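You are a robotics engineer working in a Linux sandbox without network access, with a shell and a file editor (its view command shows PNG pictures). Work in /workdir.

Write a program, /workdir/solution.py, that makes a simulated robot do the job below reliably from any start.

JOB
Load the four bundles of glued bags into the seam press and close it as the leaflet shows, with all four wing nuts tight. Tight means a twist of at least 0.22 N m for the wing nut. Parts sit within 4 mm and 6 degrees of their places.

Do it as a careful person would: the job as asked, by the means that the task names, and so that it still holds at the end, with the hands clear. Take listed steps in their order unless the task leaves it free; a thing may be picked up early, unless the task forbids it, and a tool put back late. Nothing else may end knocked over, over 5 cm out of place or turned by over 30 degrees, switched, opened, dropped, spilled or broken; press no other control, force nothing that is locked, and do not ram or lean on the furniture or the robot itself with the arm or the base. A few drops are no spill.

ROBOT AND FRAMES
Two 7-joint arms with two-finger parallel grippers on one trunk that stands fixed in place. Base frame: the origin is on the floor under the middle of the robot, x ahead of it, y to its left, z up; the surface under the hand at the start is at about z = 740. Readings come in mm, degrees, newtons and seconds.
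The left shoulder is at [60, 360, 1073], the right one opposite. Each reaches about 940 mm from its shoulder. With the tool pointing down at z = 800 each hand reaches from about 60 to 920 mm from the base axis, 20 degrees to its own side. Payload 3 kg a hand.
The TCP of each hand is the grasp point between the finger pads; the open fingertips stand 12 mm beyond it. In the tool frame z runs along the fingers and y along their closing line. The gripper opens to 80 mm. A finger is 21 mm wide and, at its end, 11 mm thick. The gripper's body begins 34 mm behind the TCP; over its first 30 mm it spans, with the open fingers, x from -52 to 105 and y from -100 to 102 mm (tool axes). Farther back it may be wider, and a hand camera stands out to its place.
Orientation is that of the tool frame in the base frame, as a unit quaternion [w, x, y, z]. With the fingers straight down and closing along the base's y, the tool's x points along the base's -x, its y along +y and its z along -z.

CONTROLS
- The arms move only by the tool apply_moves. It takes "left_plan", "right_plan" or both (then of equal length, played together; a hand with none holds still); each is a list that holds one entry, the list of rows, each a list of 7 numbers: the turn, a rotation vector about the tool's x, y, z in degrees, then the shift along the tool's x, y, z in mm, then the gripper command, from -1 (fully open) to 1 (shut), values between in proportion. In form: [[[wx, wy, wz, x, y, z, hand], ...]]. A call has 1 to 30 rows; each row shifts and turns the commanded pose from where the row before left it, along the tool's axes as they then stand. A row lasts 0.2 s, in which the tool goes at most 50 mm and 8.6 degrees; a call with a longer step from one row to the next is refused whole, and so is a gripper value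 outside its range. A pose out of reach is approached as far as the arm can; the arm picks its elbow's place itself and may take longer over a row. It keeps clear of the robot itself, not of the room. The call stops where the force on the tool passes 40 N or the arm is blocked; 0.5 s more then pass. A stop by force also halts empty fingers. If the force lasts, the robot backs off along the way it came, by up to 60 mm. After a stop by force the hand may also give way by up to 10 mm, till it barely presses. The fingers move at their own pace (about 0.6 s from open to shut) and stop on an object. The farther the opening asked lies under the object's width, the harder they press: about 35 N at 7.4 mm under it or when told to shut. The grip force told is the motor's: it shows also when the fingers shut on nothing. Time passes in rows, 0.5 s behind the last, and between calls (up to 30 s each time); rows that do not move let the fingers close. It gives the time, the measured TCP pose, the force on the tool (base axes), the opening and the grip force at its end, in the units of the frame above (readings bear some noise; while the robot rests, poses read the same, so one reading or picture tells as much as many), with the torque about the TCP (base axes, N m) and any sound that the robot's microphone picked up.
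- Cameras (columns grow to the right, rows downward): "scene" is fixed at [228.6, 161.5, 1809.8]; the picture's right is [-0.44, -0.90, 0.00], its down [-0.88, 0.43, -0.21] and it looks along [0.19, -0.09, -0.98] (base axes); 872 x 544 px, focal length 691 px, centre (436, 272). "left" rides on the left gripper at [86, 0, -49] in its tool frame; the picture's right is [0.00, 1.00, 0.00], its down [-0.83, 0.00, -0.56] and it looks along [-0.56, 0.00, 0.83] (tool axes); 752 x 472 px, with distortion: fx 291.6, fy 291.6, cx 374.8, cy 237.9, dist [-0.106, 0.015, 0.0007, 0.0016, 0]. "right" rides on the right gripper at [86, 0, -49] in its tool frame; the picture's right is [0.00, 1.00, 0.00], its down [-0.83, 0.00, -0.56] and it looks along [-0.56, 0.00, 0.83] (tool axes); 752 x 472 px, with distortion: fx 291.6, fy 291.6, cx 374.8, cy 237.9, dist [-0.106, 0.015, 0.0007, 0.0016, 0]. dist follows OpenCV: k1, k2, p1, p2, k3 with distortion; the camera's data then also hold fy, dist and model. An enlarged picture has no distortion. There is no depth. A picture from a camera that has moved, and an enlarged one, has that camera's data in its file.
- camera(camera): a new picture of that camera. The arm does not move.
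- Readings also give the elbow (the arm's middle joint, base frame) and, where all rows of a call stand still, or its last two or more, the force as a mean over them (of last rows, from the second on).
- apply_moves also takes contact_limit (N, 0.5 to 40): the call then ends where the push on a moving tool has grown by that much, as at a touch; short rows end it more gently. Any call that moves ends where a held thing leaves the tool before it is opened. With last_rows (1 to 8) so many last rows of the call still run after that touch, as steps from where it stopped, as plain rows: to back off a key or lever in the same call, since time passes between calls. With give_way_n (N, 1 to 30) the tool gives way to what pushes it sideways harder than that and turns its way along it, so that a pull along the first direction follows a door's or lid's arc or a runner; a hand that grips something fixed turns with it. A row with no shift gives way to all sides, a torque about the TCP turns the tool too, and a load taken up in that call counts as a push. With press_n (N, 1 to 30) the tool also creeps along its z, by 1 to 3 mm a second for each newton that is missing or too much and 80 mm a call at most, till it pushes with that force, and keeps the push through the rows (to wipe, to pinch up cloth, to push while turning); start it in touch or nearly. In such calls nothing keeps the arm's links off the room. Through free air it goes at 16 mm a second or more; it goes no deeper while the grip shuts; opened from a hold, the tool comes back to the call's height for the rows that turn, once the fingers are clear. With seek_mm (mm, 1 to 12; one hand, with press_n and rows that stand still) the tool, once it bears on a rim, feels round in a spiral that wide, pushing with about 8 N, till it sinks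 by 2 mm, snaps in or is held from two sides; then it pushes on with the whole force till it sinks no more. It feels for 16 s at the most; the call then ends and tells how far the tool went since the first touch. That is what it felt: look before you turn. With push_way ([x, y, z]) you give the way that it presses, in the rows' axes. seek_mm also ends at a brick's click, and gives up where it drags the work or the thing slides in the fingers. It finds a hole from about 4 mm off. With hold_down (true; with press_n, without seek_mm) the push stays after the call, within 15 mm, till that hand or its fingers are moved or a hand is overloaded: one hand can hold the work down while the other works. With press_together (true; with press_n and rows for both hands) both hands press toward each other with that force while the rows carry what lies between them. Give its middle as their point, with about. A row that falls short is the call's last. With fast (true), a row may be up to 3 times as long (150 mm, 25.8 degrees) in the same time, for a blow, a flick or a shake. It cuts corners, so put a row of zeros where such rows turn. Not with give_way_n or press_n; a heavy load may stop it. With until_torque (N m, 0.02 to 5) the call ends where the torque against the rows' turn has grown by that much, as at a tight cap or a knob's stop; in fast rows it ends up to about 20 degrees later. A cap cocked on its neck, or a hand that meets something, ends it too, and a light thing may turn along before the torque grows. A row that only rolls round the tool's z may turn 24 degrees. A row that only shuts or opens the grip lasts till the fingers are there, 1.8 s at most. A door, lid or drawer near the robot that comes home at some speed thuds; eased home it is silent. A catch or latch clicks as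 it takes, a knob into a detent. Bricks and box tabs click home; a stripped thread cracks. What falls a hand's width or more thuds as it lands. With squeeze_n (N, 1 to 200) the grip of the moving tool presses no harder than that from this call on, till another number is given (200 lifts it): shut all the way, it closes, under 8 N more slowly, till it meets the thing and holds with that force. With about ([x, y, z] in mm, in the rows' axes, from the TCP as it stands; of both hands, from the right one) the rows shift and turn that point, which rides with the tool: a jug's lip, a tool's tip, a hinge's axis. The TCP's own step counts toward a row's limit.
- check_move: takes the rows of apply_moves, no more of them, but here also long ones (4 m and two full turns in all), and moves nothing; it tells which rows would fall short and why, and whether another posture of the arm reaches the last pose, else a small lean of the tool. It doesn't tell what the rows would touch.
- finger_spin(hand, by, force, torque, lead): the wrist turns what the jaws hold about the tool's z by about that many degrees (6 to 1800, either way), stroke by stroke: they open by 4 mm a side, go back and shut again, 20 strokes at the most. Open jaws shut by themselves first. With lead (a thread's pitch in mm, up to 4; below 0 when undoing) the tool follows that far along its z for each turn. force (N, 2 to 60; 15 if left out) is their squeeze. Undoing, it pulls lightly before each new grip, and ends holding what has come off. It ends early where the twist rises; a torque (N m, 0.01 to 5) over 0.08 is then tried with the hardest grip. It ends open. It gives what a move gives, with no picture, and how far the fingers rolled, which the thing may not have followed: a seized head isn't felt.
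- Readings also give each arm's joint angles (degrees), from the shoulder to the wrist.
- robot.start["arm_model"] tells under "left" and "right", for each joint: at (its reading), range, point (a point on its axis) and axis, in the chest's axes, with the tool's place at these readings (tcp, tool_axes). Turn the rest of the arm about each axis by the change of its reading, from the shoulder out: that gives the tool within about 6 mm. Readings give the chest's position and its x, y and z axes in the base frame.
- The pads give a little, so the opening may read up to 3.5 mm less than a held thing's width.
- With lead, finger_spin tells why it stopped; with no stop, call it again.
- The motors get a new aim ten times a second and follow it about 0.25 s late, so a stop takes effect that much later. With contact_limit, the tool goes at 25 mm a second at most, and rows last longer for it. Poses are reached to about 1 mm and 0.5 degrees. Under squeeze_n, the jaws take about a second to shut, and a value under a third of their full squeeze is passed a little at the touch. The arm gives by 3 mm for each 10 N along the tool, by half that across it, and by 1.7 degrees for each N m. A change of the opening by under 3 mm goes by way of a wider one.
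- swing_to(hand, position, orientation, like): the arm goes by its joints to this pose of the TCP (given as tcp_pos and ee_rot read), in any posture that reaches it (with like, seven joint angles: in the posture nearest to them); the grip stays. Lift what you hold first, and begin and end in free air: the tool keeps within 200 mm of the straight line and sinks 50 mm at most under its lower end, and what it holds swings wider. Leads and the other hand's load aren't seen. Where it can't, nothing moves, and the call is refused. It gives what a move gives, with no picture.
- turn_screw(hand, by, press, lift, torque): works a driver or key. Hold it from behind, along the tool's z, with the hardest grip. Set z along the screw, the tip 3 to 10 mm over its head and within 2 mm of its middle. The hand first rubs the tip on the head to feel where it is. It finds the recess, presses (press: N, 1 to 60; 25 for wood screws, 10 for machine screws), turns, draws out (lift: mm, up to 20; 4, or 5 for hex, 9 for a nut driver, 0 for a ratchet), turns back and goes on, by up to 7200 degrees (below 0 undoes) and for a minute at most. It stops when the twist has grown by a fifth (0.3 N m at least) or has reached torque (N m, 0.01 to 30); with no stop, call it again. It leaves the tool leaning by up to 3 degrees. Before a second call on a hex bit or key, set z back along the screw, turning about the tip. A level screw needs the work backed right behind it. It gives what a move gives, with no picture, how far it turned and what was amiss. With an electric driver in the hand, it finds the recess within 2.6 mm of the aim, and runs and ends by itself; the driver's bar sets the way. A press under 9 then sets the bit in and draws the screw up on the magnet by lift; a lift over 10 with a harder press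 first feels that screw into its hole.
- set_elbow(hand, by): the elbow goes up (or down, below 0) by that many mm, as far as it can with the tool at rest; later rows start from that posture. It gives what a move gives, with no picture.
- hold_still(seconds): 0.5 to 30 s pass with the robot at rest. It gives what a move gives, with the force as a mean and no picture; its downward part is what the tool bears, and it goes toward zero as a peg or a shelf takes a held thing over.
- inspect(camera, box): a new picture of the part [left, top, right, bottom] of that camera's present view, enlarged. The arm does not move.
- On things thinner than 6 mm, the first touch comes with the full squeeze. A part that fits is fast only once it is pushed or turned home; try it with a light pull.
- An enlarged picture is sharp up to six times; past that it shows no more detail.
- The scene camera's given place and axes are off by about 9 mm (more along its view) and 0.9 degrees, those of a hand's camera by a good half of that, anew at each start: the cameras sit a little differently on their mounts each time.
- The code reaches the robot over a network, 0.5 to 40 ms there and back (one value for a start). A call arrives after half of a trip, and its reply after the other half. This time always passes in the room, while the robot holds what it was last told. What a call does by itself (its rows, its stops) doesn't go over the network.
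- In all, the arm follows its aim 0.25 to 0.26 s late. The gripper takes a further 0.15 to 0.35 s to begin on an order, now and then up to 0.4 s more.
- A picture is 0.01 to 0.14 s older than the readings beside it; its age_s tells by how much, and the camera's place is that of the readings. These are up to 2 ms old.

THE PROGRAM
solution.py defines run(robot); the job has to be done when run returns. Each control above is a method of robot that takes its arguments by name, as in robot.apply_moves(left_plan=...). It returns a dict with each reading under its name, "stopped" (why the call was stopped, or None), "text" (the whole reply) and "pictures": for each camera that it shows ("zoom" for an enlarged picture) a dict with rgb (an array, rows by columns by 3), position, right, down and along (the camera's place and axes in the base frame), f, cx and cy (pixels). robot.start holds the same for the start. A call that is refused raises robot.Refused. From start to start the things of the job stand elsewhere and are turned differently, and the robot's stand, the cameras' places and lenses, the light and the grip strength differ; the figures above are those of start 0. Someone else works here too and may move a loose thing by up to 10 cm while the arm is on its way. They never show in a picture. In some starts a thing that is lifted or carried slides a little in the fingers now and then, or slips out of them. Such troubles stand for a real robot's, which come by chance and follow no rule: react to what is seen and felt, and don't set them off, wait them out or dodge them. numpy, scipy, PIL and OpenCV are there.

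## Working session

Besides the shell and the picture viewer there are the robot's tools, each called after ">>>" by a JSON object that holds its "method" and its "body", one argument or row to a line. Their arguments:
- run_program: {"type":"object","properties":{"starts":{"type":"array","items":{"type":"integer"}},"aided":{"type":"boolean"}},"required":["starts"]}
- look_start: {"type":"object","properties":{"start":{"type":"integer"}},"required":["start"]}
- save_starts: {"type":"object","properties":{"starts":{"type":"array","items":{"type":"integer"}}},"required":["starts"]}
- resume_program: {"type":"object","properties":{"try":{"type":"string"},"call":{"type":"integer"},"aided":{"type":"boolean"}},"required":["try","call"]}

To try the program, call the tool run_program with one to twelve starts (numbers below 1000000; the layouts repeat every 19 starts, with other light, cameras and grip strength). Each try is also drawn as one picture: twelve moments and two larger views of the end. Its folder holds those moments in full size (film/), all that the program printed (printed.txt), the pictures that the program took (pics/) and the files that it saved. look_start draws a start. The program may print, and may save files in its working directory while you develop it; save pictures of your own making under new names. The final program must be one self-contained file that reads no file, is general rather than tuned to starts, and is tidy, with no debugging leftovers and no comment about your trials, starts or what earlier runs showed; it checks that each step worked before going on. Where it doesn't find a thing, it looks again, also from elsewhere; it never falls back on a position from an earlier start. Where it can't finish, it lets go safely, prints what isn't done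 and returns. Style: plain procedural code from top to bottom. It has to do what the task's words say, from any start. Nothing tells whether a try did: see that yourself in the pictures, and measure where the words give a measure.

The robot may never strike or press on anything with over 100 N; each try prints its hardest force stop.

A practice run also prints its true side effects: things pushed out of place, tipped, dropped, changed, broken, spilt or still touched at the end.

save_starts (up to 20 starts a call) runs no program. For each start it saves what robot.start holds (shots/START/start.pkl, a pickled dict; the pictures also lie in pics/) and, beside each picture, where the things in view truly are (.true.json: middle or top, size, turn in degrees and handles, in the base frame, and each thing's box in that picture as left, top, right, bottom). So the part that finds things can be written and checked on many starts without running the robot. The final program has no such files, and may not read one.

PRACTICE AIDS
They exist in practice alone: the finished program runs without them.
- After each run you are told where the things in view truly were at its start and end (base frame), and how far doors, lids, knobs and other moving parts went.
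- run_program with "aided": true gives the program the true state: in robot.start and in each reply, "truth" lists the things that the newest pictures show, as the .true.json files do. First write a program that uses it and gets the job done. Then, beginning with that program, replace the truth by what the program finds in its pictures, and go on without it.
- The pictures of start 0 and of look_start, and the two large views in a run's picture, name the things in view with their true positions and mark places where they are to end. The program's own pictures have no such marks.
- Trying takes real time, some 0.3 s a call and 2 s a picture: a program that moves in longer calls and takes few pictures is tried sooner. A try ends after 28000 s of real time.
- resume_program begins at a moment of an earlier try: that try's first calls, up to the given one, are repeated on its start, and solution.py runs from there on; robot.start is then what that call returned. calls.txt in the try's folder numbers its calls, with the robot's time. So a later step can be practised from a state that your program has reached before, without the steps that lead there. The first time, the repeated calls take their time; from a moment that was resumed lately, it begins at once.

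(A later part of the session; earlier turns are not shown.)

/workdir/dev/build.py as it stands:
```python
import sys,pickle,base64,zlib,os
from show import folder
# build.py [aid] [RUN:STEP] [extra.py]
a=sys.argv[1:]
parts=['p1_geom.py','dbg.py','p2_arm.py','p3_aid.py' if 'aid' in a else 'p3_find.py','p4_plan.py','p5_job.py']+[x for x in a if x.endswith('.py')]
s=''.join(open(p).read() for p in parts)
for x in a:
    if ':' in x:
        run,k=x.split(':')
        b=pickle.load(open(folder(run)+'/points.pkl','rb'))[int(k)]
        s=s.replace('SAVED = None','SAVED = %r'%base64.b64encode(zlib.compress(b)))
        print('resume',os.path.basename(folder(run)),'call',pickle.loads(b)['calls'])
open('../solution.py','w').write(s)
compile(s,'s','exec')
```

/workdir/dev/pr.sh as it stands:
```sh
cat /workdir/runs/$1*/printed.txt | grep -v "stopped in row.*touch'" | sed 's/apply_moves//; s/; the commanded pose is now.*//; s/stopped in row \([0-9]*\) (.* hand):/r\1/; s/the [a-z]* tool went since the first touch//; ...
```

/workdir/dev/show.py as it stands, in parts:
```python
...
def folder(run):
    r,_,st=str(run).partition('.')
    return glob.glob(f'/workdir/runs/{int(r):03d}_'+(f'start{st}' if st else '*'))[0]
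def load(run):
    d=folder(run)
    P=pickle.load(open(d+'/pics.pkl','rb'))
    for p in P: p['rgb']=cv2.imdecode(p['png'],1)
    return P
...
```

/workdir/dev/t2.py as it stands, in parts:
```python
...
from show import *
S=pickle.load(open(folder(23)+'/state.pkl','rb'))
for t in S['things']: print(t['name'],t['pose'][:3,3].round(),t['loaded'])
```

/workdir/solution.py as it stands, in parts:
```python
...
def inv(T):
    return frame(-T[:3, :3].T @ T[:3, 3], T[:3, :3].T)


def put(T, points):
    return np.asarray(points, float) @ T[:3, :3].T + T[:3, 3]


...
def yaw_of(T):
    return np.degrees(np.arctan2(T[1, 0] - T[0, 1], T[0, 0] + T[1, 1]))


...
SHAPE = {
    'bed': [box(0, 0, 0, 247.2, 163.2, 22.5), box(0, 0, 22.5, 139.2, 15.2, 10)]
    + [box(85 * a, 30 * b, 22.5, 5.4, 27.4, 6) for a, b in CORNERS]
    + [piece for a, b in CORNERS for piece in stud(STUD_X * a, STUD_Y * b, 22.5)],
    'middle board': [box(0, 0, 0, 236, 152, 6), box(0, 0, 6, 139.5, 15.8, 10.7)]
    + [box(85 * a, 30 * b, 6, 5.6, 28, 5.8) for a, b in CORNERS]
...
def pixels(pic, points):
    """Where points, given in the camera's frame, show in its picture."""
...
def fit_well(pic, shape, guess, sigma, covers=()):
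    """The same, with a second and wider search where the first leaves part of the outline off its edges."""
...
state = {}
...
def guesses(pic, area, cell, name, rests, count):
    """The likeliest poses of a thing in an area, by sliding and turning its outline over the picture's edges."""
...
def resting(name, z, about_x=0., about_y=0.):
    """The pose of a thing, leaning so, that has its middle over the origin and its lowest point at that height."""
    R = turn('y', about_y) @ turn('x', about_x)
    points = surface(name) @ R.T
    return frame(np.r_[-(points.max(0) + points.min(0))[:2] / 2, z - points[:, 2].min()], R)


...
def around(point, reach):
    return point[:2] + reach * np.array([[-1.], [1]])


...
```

View /workdir/start0/pics/000_scene.png

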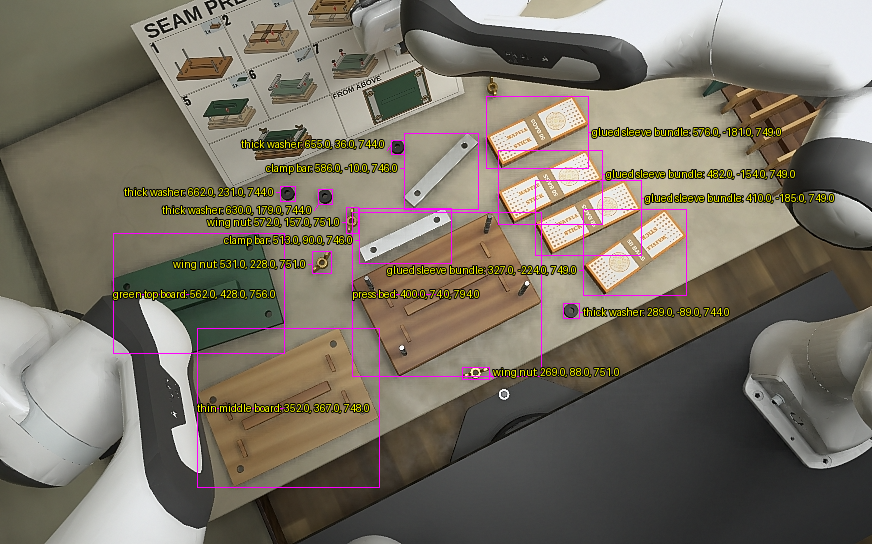

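```bash
cd /workdir/dev; ./pr.sh 033 150 | tail -n 120; ls /workdir/runs | tail -5; ls /workdir/runs/033*
```

```text
[822 1455s] stroke [-0.4 -0.3 0.12] 178.43 False [-0.2 -0.1 0.5 0. 0.01 -0.03] 40.7 40.7
[827 1469s] stroke [-0.2 0.2 0.04] 358.44 False [ 0.2 -0.2 0. 0. 0. -0.04] 40.7 40.7
[832 1483s] stroke [-0.7 0.2 0.57] 538.61 False [-0.4 0.1 -0.1 0.01 -0.02 -0.05] 40.9 40.9
[840 1495s] fit right wing nut [-0.04 -0.84 1.84 -0.13 0.07 1.03] 0.71
[840 1495s] fit right wing nut [ 0.6 4.18 1.95 -0.28 0.46 -0.08] 0.72
[840 1495s] FETCH wing nut right [362.29 28.31 843.69] rel [ 0. 0. 21.] 167.61 0.0 open 52 cost 0
[842 1499s] press right [ 1.52 0.36 -0.26 0.04 0.01 -0.23] 0.93
[843 1499s] fit right wing nut [-0.37 -1.75 -1.64 0.08 -0. -0.77] 0.65
[843 1499s] gap 15.72
[845 1505s] fit right wing nut [-0.38 1.07 0.02 -0.01 0. -0.46] 0.69
[849 1518s] stroke [-2.4 0.4 -0.28] 178.59 False [-4.1 -2. 0.4 -0.2 -0.01 -0.01] 40.5 40.5
[854 1532s] stroke [-1.3 -0.2 0.05] 359.09 False [-4.9 1.1 -0.7 0.04 0. -0.03] 40.5 40.5
[859 1546s] stroke [-1.9 -0.8 -0.53] 538.79 False [-0.3 1.6 -0.4 -0.01 -0.02 -0.05] 40.5 40.5
[869 1564s] fit left wing nut [-0.29 -0.41 -1.58 -0.23 -0.04 0.89] 0.84
[869 1564s] fit left wing nut [-1.93 1. -1.62 -0.23 -0.06 -0.18] 0.84
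[869 1564s] FETCH wing nut left [472.66 230.17 838.38] rel [ 0. 0. 21.] 7.36 0.0 open 52 cost 0
[871 1567s] press left [-1.23 2.03 0.57 -0.05 -0.01 -0.2 ] 0.97
[872 1567s] fit left wing nut [ 1.37 -0.8 -0.19 -0.11 0. 0.2 ] 0.84
[872 1567s] gap 16.35
[874 1573s] fit left wing nut [-0.4 -1.35 -0.74 0.01 0. -0.01] 0.8
[877 1586s] * ['r27 torque
[877 1586s] stroke [-0.6 -0.8 0.83] 153.4 True [-0.6 0. 0.1 0.05 -0.03 -0.1 ] 40.8 40.8
[887 1601s] fit right wing nut [ 0.21 0.57 -1.84 0.01 0.01 -0.18] 0.74
[887 1601s] fit right wing nut [ 0.96 -1.74 -1.99 0.09 -0. 2.06] 0.76
[887 1601s] FETCH wing nut right [359.45 230.5 837.85] rel [ 0. 0. 21.] 179.68 0.0 open 52 cost 0
[889 1605s] press right [ 2.3 -3.27 -0.58 -0.03 0. 0.58] 0.78
[890 1605s] fit right wing nut [-1.65 1.47 -0.26 -0.04 0.01 -0.9 ] 0.68
[890 1605s] gap 15.17
[892 1610s] fit right wing nut [-0.71 -0.1 1.02 -0. 0. -0.27] 0.66
[896 1623s] stroke [ 0. 0.4 -0.87] 181.3 False [ 0. -0.8 -0.5 0. 0.03 0.06] 41.0 41.0
[900 1631s] * ['r2 torque
[900 1631s] stroke [-0.6 0.8 0.35] 187.16 True [ 0.6 0.8 -1. -0.07 -0.05 -0.07] 40.6 40.6
[908 1641s] fit right wing nut [-0.13 0.01 0.49 -0.12 0.09 -0.75] 0.67
[908 1641s] fit right wing nut [ 0.32 -0.77 -2.17 0.12 -0.03 0.92] 0.72
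[908 1641s] FETCH wing nut right [363.1 29.74 838.25] rel [ 0. 0. 21.] 168.56 0.0 open 52 cost 0
[910 1645s] press right [ 3.8 1.01 -0.44 0.03 0.04 -0.19] 0.88
[911 1645s] fit right wing nut [ 3.87 2.95 -0.01 0.01 -0.04 -2.05] 0.43
The wing nut is not where it was seen; looking again.
[919 1656s] press left [-6.78 1.61 1.33 0.04 0.18 -0.12] 0.97
[921 1656s] survey left {} 0
[926 1662s] survey right {} 0
[932 1673s] fit right wing nut [ 0.3 0.63 -1.16 -0.07 0.05 -1.17] 0.74
[932 1673s] fit right wing nut [ 0.36 -0.06 -0.04 0.03 0.02 -2.34] 0.19
[932 1673s] fit right wing nut [-3.16 3.94 -2.01 0.17 0. 1.66] 0.32
[932 1673s] FETCH wing nut right [364.19 30.44 837.98] rel [ 0. 0. 21.] 168.66 0.0 open 52 cost 0
[934 1676s] press right [ 2.45 -1.75 -1.11 0.03 0.06 0.2 ] 0.96
[935 1676s] fit right wing nut [-2.99 2.33 1.63 -0.04 0.04 -0.4 ] 0.7
[935 1676s] gap 16.26
[937 1682s] fit right wing nut [-0.38 0.16 2.67 -0.01 -0.02 -0.37] 0.6
The wing nut is not where it was seen; looking again.
[946 1694s] press left [-1.72 1.31 0.94 0.04 0.06 -0.19] 0.95
[948 1694s] survey left {} 0
[953 1700s] survey right {} 0
[959 1711s] fit right wing nut [ 0.71 0.62 -1.59 -0.05 0.07 -1.04] 0.69
[959 1711s] fit right wing nut [ 1.56 -0.39 -1.66 -0.03 0.06 0.4 ] 0.68
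[959 1711s] FETCH wing nut right [362.47 30.1 837.85] rel [ 0. 0. 21.] 168.8 0.0 open 52 cost 0
[961 1715s] press right [ 0.7 -2.49 -0.94 0.03 0.08 0.32] 0.92
[962 1715s] fit right wing nut [-1.03 0.73 1.38 -0.15 0.08 -0.58] 0.69
[962 1715s] gap 16.67
[964 1720s] fit right wing nut [-0.26 1.16 1.52 0.01 -0.01 0.02] 0.62
[968 1733s] stroke [-3.2 0.6 1.33] 182.11 False [-5.5 -1.5 -0.5 0.06 -0.02 0.02] 40.8 40.8
[972 1745s] * ['r20 torque
[972 1745s] stroke [-2.3 -1.1 0.23] 296.5 True [-1.5 -0.5 1. 0.03 -0.07 -0.07] 40.8 40.8
[975 1749s] STEP 18
[982 1762s] fit left wing nut [ 0.79 -0.56 1.2 0.14 0.04 -1.37] 0.83
[982 1762s] fit left wing nut [-1.17 -2.14 1.08 -0.1 0. -0.81] 0.83
[982 1762s] FETCH wing nut left [476.63 31.05 837.78] rel [ 0. 0. 16.] -18.38 0.0 open 52 cost 0
[984 1765s] press left [ 0.49 1.6 0.13 -0.05 -0.01 -0.32] 0.99
[985 1765s] fit left wing nut [-0.91 -0.89 1.57 0.22 -0.03 0.24] 0.91
[985 1765s] gap 4.17
[987 1771s] fit left wing nut [-0.05 -1.16 -0.95 0.01 -0.02 -0.15] 0.92
[990 1783s] * ['r25 torque
[990 1783s] stroke [-0.1 -0.4 0.22] 33.41 True [ 0.9 0.5 0.3 -0.01 0. 0.02] 15.9 15.1
[1000 1798s] fit right wing nut [ 0.53 1.21 -2.68 -0.03 0.04 -0.69] 0.74
[1000 1798s] fit right wing nut [ 0.71 0.09 -2.81 0. 0.03 0.98] 0.76
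[1000 1798s] FETCH wing nut right [359.56 229.8 836.75] rel [ 0. 0. 16.] 82.41 0.0 open 52 cost 0
[1002 1802s] press right [-0.56 1.35 0.59 0.01 -0.02 0.18] 0.82
[1003 1802s] fit right wing nut [-0.15 -2.02 1.16 0.13 -0.01 0.17] 0.62
[1003 1802s] gap 4.04
[1005 1807s] fit right wing nut [ 0.53 0.48 -0.3 0.01 0. -0.02] 0.84
[1009 1826s] stroke [-1.8 -0.3 0.99] 84.65 False [-5.1 0.7 1. 0.16 -0.14 0.32] 15.8 15.8
[1013 1838s] * ['r14 torque
[1013 1838s] stroke [-0.9 0.8 -0.84] 102.75 True [ 0.4 0.5 -0.6 0. 0.09 0.24] 15.7 15.7
[1021 1848s] fit right wing nut [ 0.14 0.03 -0.2 0.04 0.03 -0.84] 0.76
[1021 1848s] fit right wing nut [ 2.87 2.18 -1.6 -0.35 -0.14 -0.28] 0.75
[1021 1848s] FETCH wing nut right [364.28 29.11 838.19] rel [ 0. 0. 16.] 142.19 0.0 open 52 cost 0
[1023 1851s] press right [-1.29 -1.33 -1. 0.01 0.02 -0.04] 0.96
[1024 1851s] fit right wing nut [ 3.66 0.28 -1.11 0.01 0.05 -0.32] 0.68
[1024 1851s] gap 4.19
[1026 1856s] fit right wing nut [-0.27 -2.76 2.68 -0.06 -0.02 0.33] 0.6
The wing nut is not where it was seen; looking again.
[1035 1869s] press left [ 2.09 -0.29 0.72 -0.07 0.14 -0.3 ] 0.94
[1037 1869s] survey left {} 0
[1042 1874s] survey right {} 0
[1048 1884s] fit left wing nut [ 0.08 0.04 0.31 -0. -0.02 -1.46] 0.85
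[1048 1884s] fit left wing nut [-1.34 -1.99 0.16 0.02 -0.01 1.05] 0.85
[1048 1884s] FETCH wing nut left [472.62 231.57 838.46] rel [ 0. 0. 16.] -55.11 0.0 open 52 cost 0
[1050 1887s] press left [0.92 0.08 0.06 0. 0.02 0.05] 0.95
[1051 1887s] fit left wing nut [ 0.66 0.59 0.49 -0.08 0.02 -0.42] 0.91
[1051 1887s] gap 3.19
[1053 1892s] fit left wing nut [-0.07 -1.23 -0.18 -0.01 0. 0. ] 0.84
[1056 1904s] * ['r24 torque
[1056 1904s] stroke [-0.8 1.3 -0.59] 32.83 True [-1. 0.8 -0.1 -0.02 0.11 0.02] 16.1 15.3
[1064 1915s] fit left wing nut [ 0.29 -0.08 0.63 0.03 -0. -2.24] 0.81
[1064 1915s] fit left wing nut [-1.49 1.85 1.65 -0.25 -0.18 8.18] 0.59
[1064 1915s] FETCH wing nut left [475.79 31.09 839.08] rel [ 0. 0. 16.] -25.9 0.0 open 52 cost 0
[1066 1918s] press left [-0.78 0.36 0.17 -0. -0.01 -0.07] 0.9
[1067 1918s] fit left wing nut [ 0.63 -1.51 0.43 0.13 -0.08 -0.13] 0.88
[1067 1918s] gap 4.04
[1069 1924s] fit left wing nut [ 0.41 -1.05 -0.28 -0.01 0. 0.23] 0.9
[1072 1933s] * ['r20 torque
[1072 1933s] stroke [ 0.1 -0.2 0.3] 27.89 True [-0.2 0.3 -0.2 0.05 -0.05 0.09] 15.7 15.4
[1082 1949s] fit right wing nut [ 0.07 0.12 -0.35 -0.08 0.02 -0.39] 0.78
[1082 1949s] fit right wing nut [ 0.63 0.89 -1.6 0.01 0.03 -0.8 ] 0.46
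[1082 1949s] FETCH wing nut right [360.72 229.46 837.74] rel [ 0. 0. 16.] 189.58 0.0 open 52 cost 0
[1084 1953s] press right [ 1.06 -0.03 -1.01 -0.02 -0. 0.24] 0.8
[1085 1953s] fit right wing nut [-1.12 0.27 -0.18 0.1 -0. 0.52] 0.6
The wing nut is not where it was seen; looking again.
ABORT
real 1295.5828676223755
029_start11
030_start11
031_start11
032_start11
033_start11
calls.txt
film
film.png
pics
pics.pkl
points.pkl
printed.txt
solution.py
state.pkl
```

```bash
cd /workdir/dev; python show.py 33 911 1026 1085 987 > /dev/null; cat x8.py; cat /workdir/runs/033*/calls.txt | tail -5
```

```text
def way_to_turn(nut):
    p = nut['pose'][:3, 3]
    hand = min(SIDE, key=lambda hand: abs(radius(hand, p) - 520))
    rel = min((flat((0, 0, 0), spin) @ tool_at((0, 0, 9 + TIP), 0) for spin in (90, 270)), key=lambda rel: abs(wrist(hand, nut['pose'] @ rel) - 30))
    return dict(part=nut, hand=hand, rel=rel, width=42, opening=52, cost=0)

def put_in(way, place, lay):
    hand, part = way['hand'], way['part']
    if not fetch(way): return False
    lay(way, place)
    if part['name'] != 'wing nut':
        if not check_seat(hand, part, place @ way['spin']):
            raise Setback('does not lie at its place')
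        return True
    part['pose'] = level(part['pose'])
    state['nut'] = [i for i, t in enumerate(state['things']) if t is part][0]
    checkpoint(50)
    way = way_to_turn(part); hand = way['hand']
    reach(way)
    T0 = tool(hand)
    above = part['pose'][2, 3] - bed()['pose'][2, 3] - 99
    turned = 0
    def show(tag): log(tag, (tool(hand) - T0)[:3, 3], 'above', above - turned / 360 * 1.25, wrist(hand, tool(hand)), ft(hand), reading(hand, 'opening'))
    for k in range(25):
        open_to(hand, 0)
        w = wrist(hand, tool(hand))
        stopped = roll(hand, w + 90, 23 if above - turned / 360 * 1.25 > 2.5 else 6, until_torque=.1)
        turned += w - wrist(hand, tool(hand))
        show('turned')
        if stopped:
            break
        open_to(hand, 52)
        dz = tool(hand)[2, 3] - (T0[2, 3] - turned / 360 * 1.25)
        play(hand, [[0, 0, -22.5, 0, 0, 0]] * 8 + [[0, 0, 0, 0, 0, dz]] + [np.zeros(6)] * 2, give_way_n=30)
    checkpoint(51)
    for k in range(40):
        if wrist(hand, tool(hand)) < -100:
            open_to(hand, 52); roll(hand, -180, 23, give_way_n=30); open_to(hand, 0)
        roll(hand, 8, 3)
        order('hold_still', seconds=.5)
        show('more')
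        if abs(ft(hand)[5]) > .35: break
    open_to(hand, 52)
    show('open')
    raise KeyboardInterrupt
1083 1952.9 s apply_moves
1084 1952.9 s camera
1085 1953.1 s inspect
1086 1954.4 s apply_moves
1087 1956.1 s apply_moves
```

View /workdir/pics/a.png

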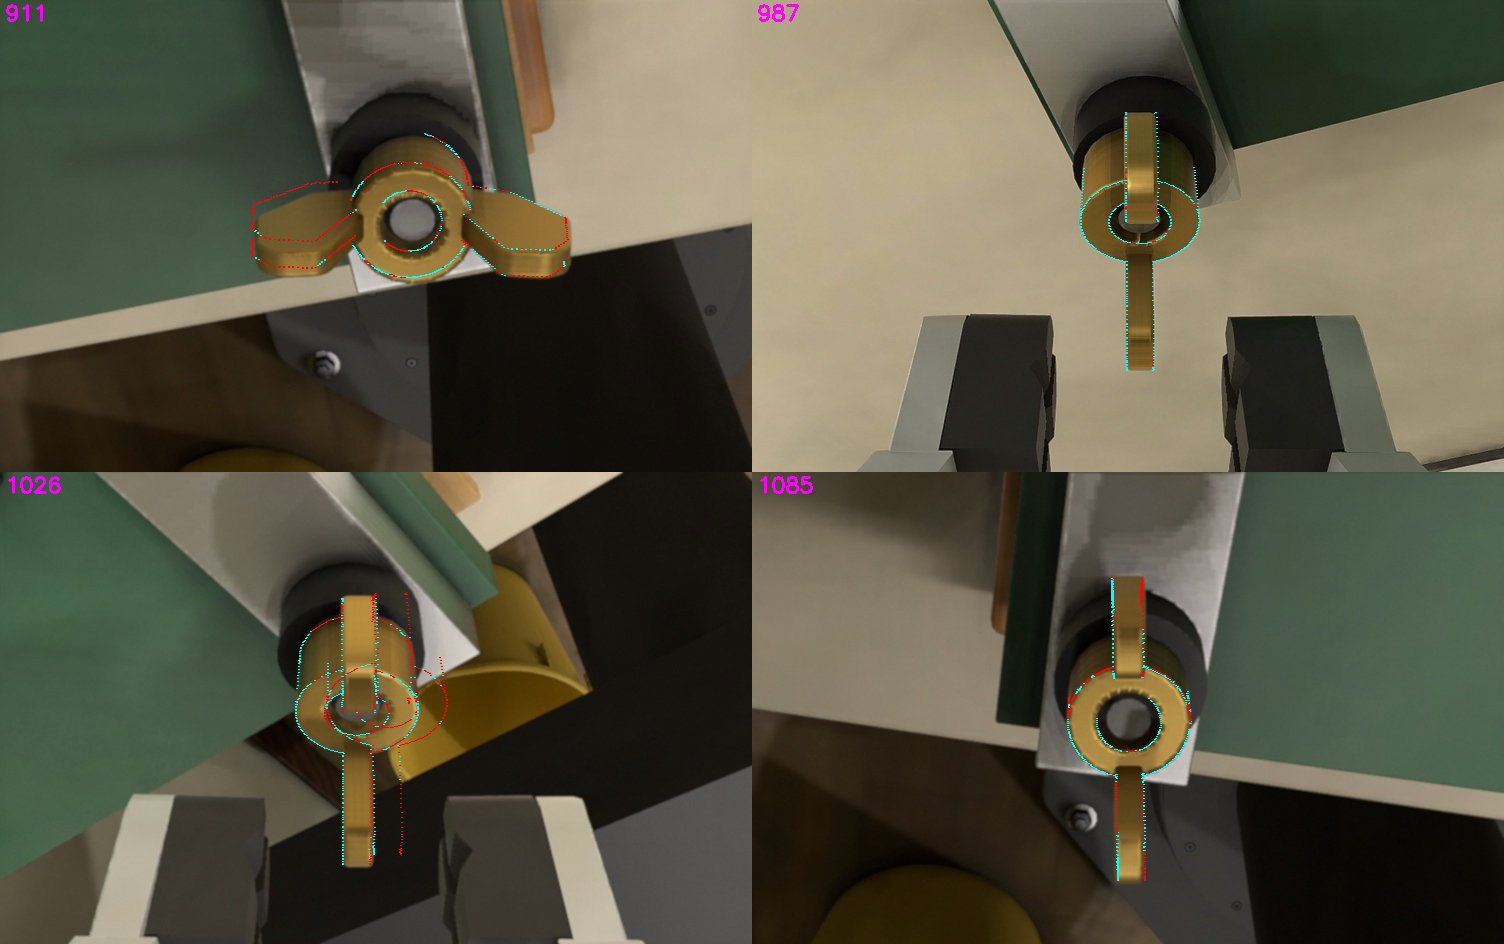

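```bash
cd /workdir/dev; grep -h "left elbow" ../runs/0{2,3}*/printed.txt | cut -c1-170 | tail -20; cat t7.py; cat tplan.py
```

```text
[479 762s]     ! left elbow [  66.7  421.3 1394.9] [  50.8  -20.1  -32.4  167.7  -23.1   31.3 -163.5]
[480 764s]     ! left elbow [  28.3  461.5 1382.6] [  49.3  -30.6  -29.4  165.5  -22.9   43.9 -163.2]
import pickle
for f in ('p1_geom.py','p2_arm.py','p3_find.py','p4_plan.py','p5_job.py'): exec(open(f).read())
L=pickle.load(open('layouts.pkl','rb')); ims=[]
for i in (0,8,16,17):
    things=[]
    for n,T in L[i]:
        if not any(t['name']==n and apart(t['pose'],T)<5 for t in things): things.append(dict(name=n,pose=T,loaded=n=='bed',lost=False))
    things.sort(key=lambda t:t['name']!='bed'); state.update(things=things,blocked=[])
    im=np.full((680,1000,3),255,np.uint8); px=lambda p:np.c_[560-p[:,1],840-p[:,0]].astype(np.int32)
    for t in things: cv2.polylines(im,[cv2.convexHull(px(put(t['pose'],surface(t['name']))))],True,(0,0,255) if t['name']=='clamp bar' else (0,0,0),1)
    ims.append(im)
    for t in things:
        if t['name']=='clamp bar':
            print(i,t['pose'][:2,3],(inv(bed()['pose'])@t['pose'])[:2,3].round(),round(yaw_of(inv(bed()['pose'])@t['pose'])),[(w['hand'],round(w['cost'],1),w['rel'][:3,3].round().tolist(),round(lean_of(w['rel']))) for w in ways_to_pick(t,things,(0,12,-12,24,-24,36))][:3])
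cv2.imwrite('../pics/a.png',cv2.resize(np.vstack([np.hstack(ims[:2]),np.hstack(ims[2:])]),None,fx=.7,fy=.7,interpolation=cv2.INTER_AREA))
import pickle,time,sys
for f in ('p1_geom.py','p2_arm.py','p3_find.py','p4_plan.py','p5_job.py'): exec(open(f).read())
L=pickle.load(open('layouts.pkl','rb'))
def shift(way):
    p=way['part']; out.append(f"[shift {p['name']} {p['pose'][:2,3].round().tolist()} -> {way['spot'][:2,3].tolist()} {way['hand'][0]} c{way['cost']:.1f} g{way['opening']-way['width']:.1f} t{lean_of(way['rel']):.0f}]")
    p['pose']=way['spot']
def put_in(way,place,lay):
    if way['cost']>5: out.append(f"{way['part']['name']}:{way['hand'][0]}{way['cost']:.0f}")
    way['part'].update(pose=bed()['pose']@place@way['spin'],loaded=True); return True
def survey(): raise KeyError
for i in map(int,sys.argv[1:]) if sys.argv[1:] else range(19):
    t0=time.time(); things=[]; out=[]
    for n,T in L[i]:
        if not any(t['name']==n and apart(t['pose'],T)<5 for t in things): things.append(dict(name=n,pose=T,loaded=n=='bed',lost=False))
    things.sort(key=lambda t:t['name']!='bed')
    state.update(things=things,blocked=[],table=cv2.convexHull(obstacles(things,np.eye(4),None,np.inf)[:,:2].astype(np.float32)))
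    choose_first_pocket()
    for k,(name,place,lay) in enumerate(STEPS):
        if k<3: clear_round_press()
        if not any(p['name']==name for p in loose_parts()): continue
        try: load(name,place,lay)
        except KeyError: out.append('NONE '+name)
    print(i,round(time.time()-t0,1),' '.join(out),flush=True)
```

```bash
cd /workdir/dev; export OMP_NUM_THREADS=1; python build.py; cat > t8.py <<'E'
import sys; sys.path.insert(0,'/workdir')
from solution import *
import solution as S, pickle
from show import load, folder
P=load(33)
st=pickle.load(open(folder(33)+'/state.pkl','rb'))
nuts=[t['pose'] for t in st['things'] if t['name']=='wing nut']
def small(p,k):
    q=dict(p); q.pop('soft',None); q.pop('marks',None)
    q['rgb']=cv2.resize(p['rgb'],None,fx=k,fy=k,interpolation=cv2.INTER_AREA)
    q['f']=p['f']*k; q['cx']=(p['cx']+.5)*k-.5; q['cy']=(p['cy']+.5)*k-.5
    if 'fy' in q: q['fy']=p['fy']*k
    return q
for p in P:
    if p['call'] in (908,911,932,935,937,962,964,985,987,1003,1005,1024,1026,1085):
        c=min(nuts,key=lambda T: np.linalg.norm(pixels(p,put(inv(p['camera']),[T[:3,3]+[0,0,11]]))[0]-[376,236]))[:3,3].copy(); c[2]=838.5
        out=[]
        for k in (1,.71,.55):
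            q=small(p,k)
            g=guesses(q,around(c,7),.6,'wing nut',[resting('wing nut',c[2])],2)
            T,ql=max((fit_well(q,SHAPE['wing nut'],x,[1.5,1.5,.7,.3,.3,3]) for x in g),key=lambda a:a[1])
            out.append(f"{T[0,3]:.1f} {T[1,3]:.1f} {T[2,3]:.1f} {yaw_of(T)%180:.0f} q{ql:.2f}")
        print(p['call'],p['hand'],' | '.join(out))
E
python t8.py
```

```text
908 right 363.1 29.7 838.3 79 q0.67 | 363.1 29.7 838.4 79 q0.75 | 363.1 29.7 838.4 79 q0.84
911 right 363.8 28.8 839.5 94 q0.54 | 363.3 28.9 838.8 78 q0.79 | 363.3 28.9 838.8 78 q0.90
932 right 364.3 30.3 838.4 79 q0.67 | 364.3 30.3 838.4 79 q0.75 | 364.3 30.3 838.5 79 q0.79
935 right 364.0 30.1 839.5 78 q0.71 | 363.5 30.3 838.7 78 q0.77 | 363.4 30.3 838.6 78 q0.92
937 right 360.5 30.7 838.2 148 q0.42 | 360.5 30.0 838.3 150 q0.44 | 360.5 30.7 838.4 148 q0.47
962 right 365.2 29.5 839.3 78 q0.71 | 364.9 29.6 838.8 94 q0.53 | 364.7 29.6 838.5 79 q0.92
964 right 363.3 29.7 839.7 78 q0.63 | 362.8 29.8 839.3 78 q0.66 | 363.2 29.7 839.5 79 q0.76
985 left 475.7 31.7 839.2 162 q0.91 | 476.0 31.7 838.8 162 q0.93 | 476.1 31.6 838.6 162 q0.98
987 left 475.8 32.9 838.6 161 q0.94 | 475.9 32.8 838.6 162 q0.91 | 476.0 32.8 838.5 162 q0.92
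1003 right 359.9 229.5 838.6 83 q0.81 | 359.9 229.6 838.3 82 q0.87 | 359.9 229.6 838.3 82 q0.97
1005 right 359.5 229.3 838.1 83 q0.86 | 359.5 229.4 838.1 83 q0.89 | 359.5 229.3 838.1 83 q0.93
1024 right 363.8 28.9 839.0 142 q0.76 | 363.7 29.1 838.7 142 q0.79 | 363.6 29.1 838.5 142 q0.83
1026 right 365.7 30.7 840.3 142 q0.73 | 365.5 30.8 840.2 142 q0.84 | 365.3 31.0 839.9 142 q0.87
1085 right 360.1 230.5 838.3 10 q0.65 | 360.1 230.5 838.4 9 q0.74 | 360.1 230.5 838.5 10 q0.85
```

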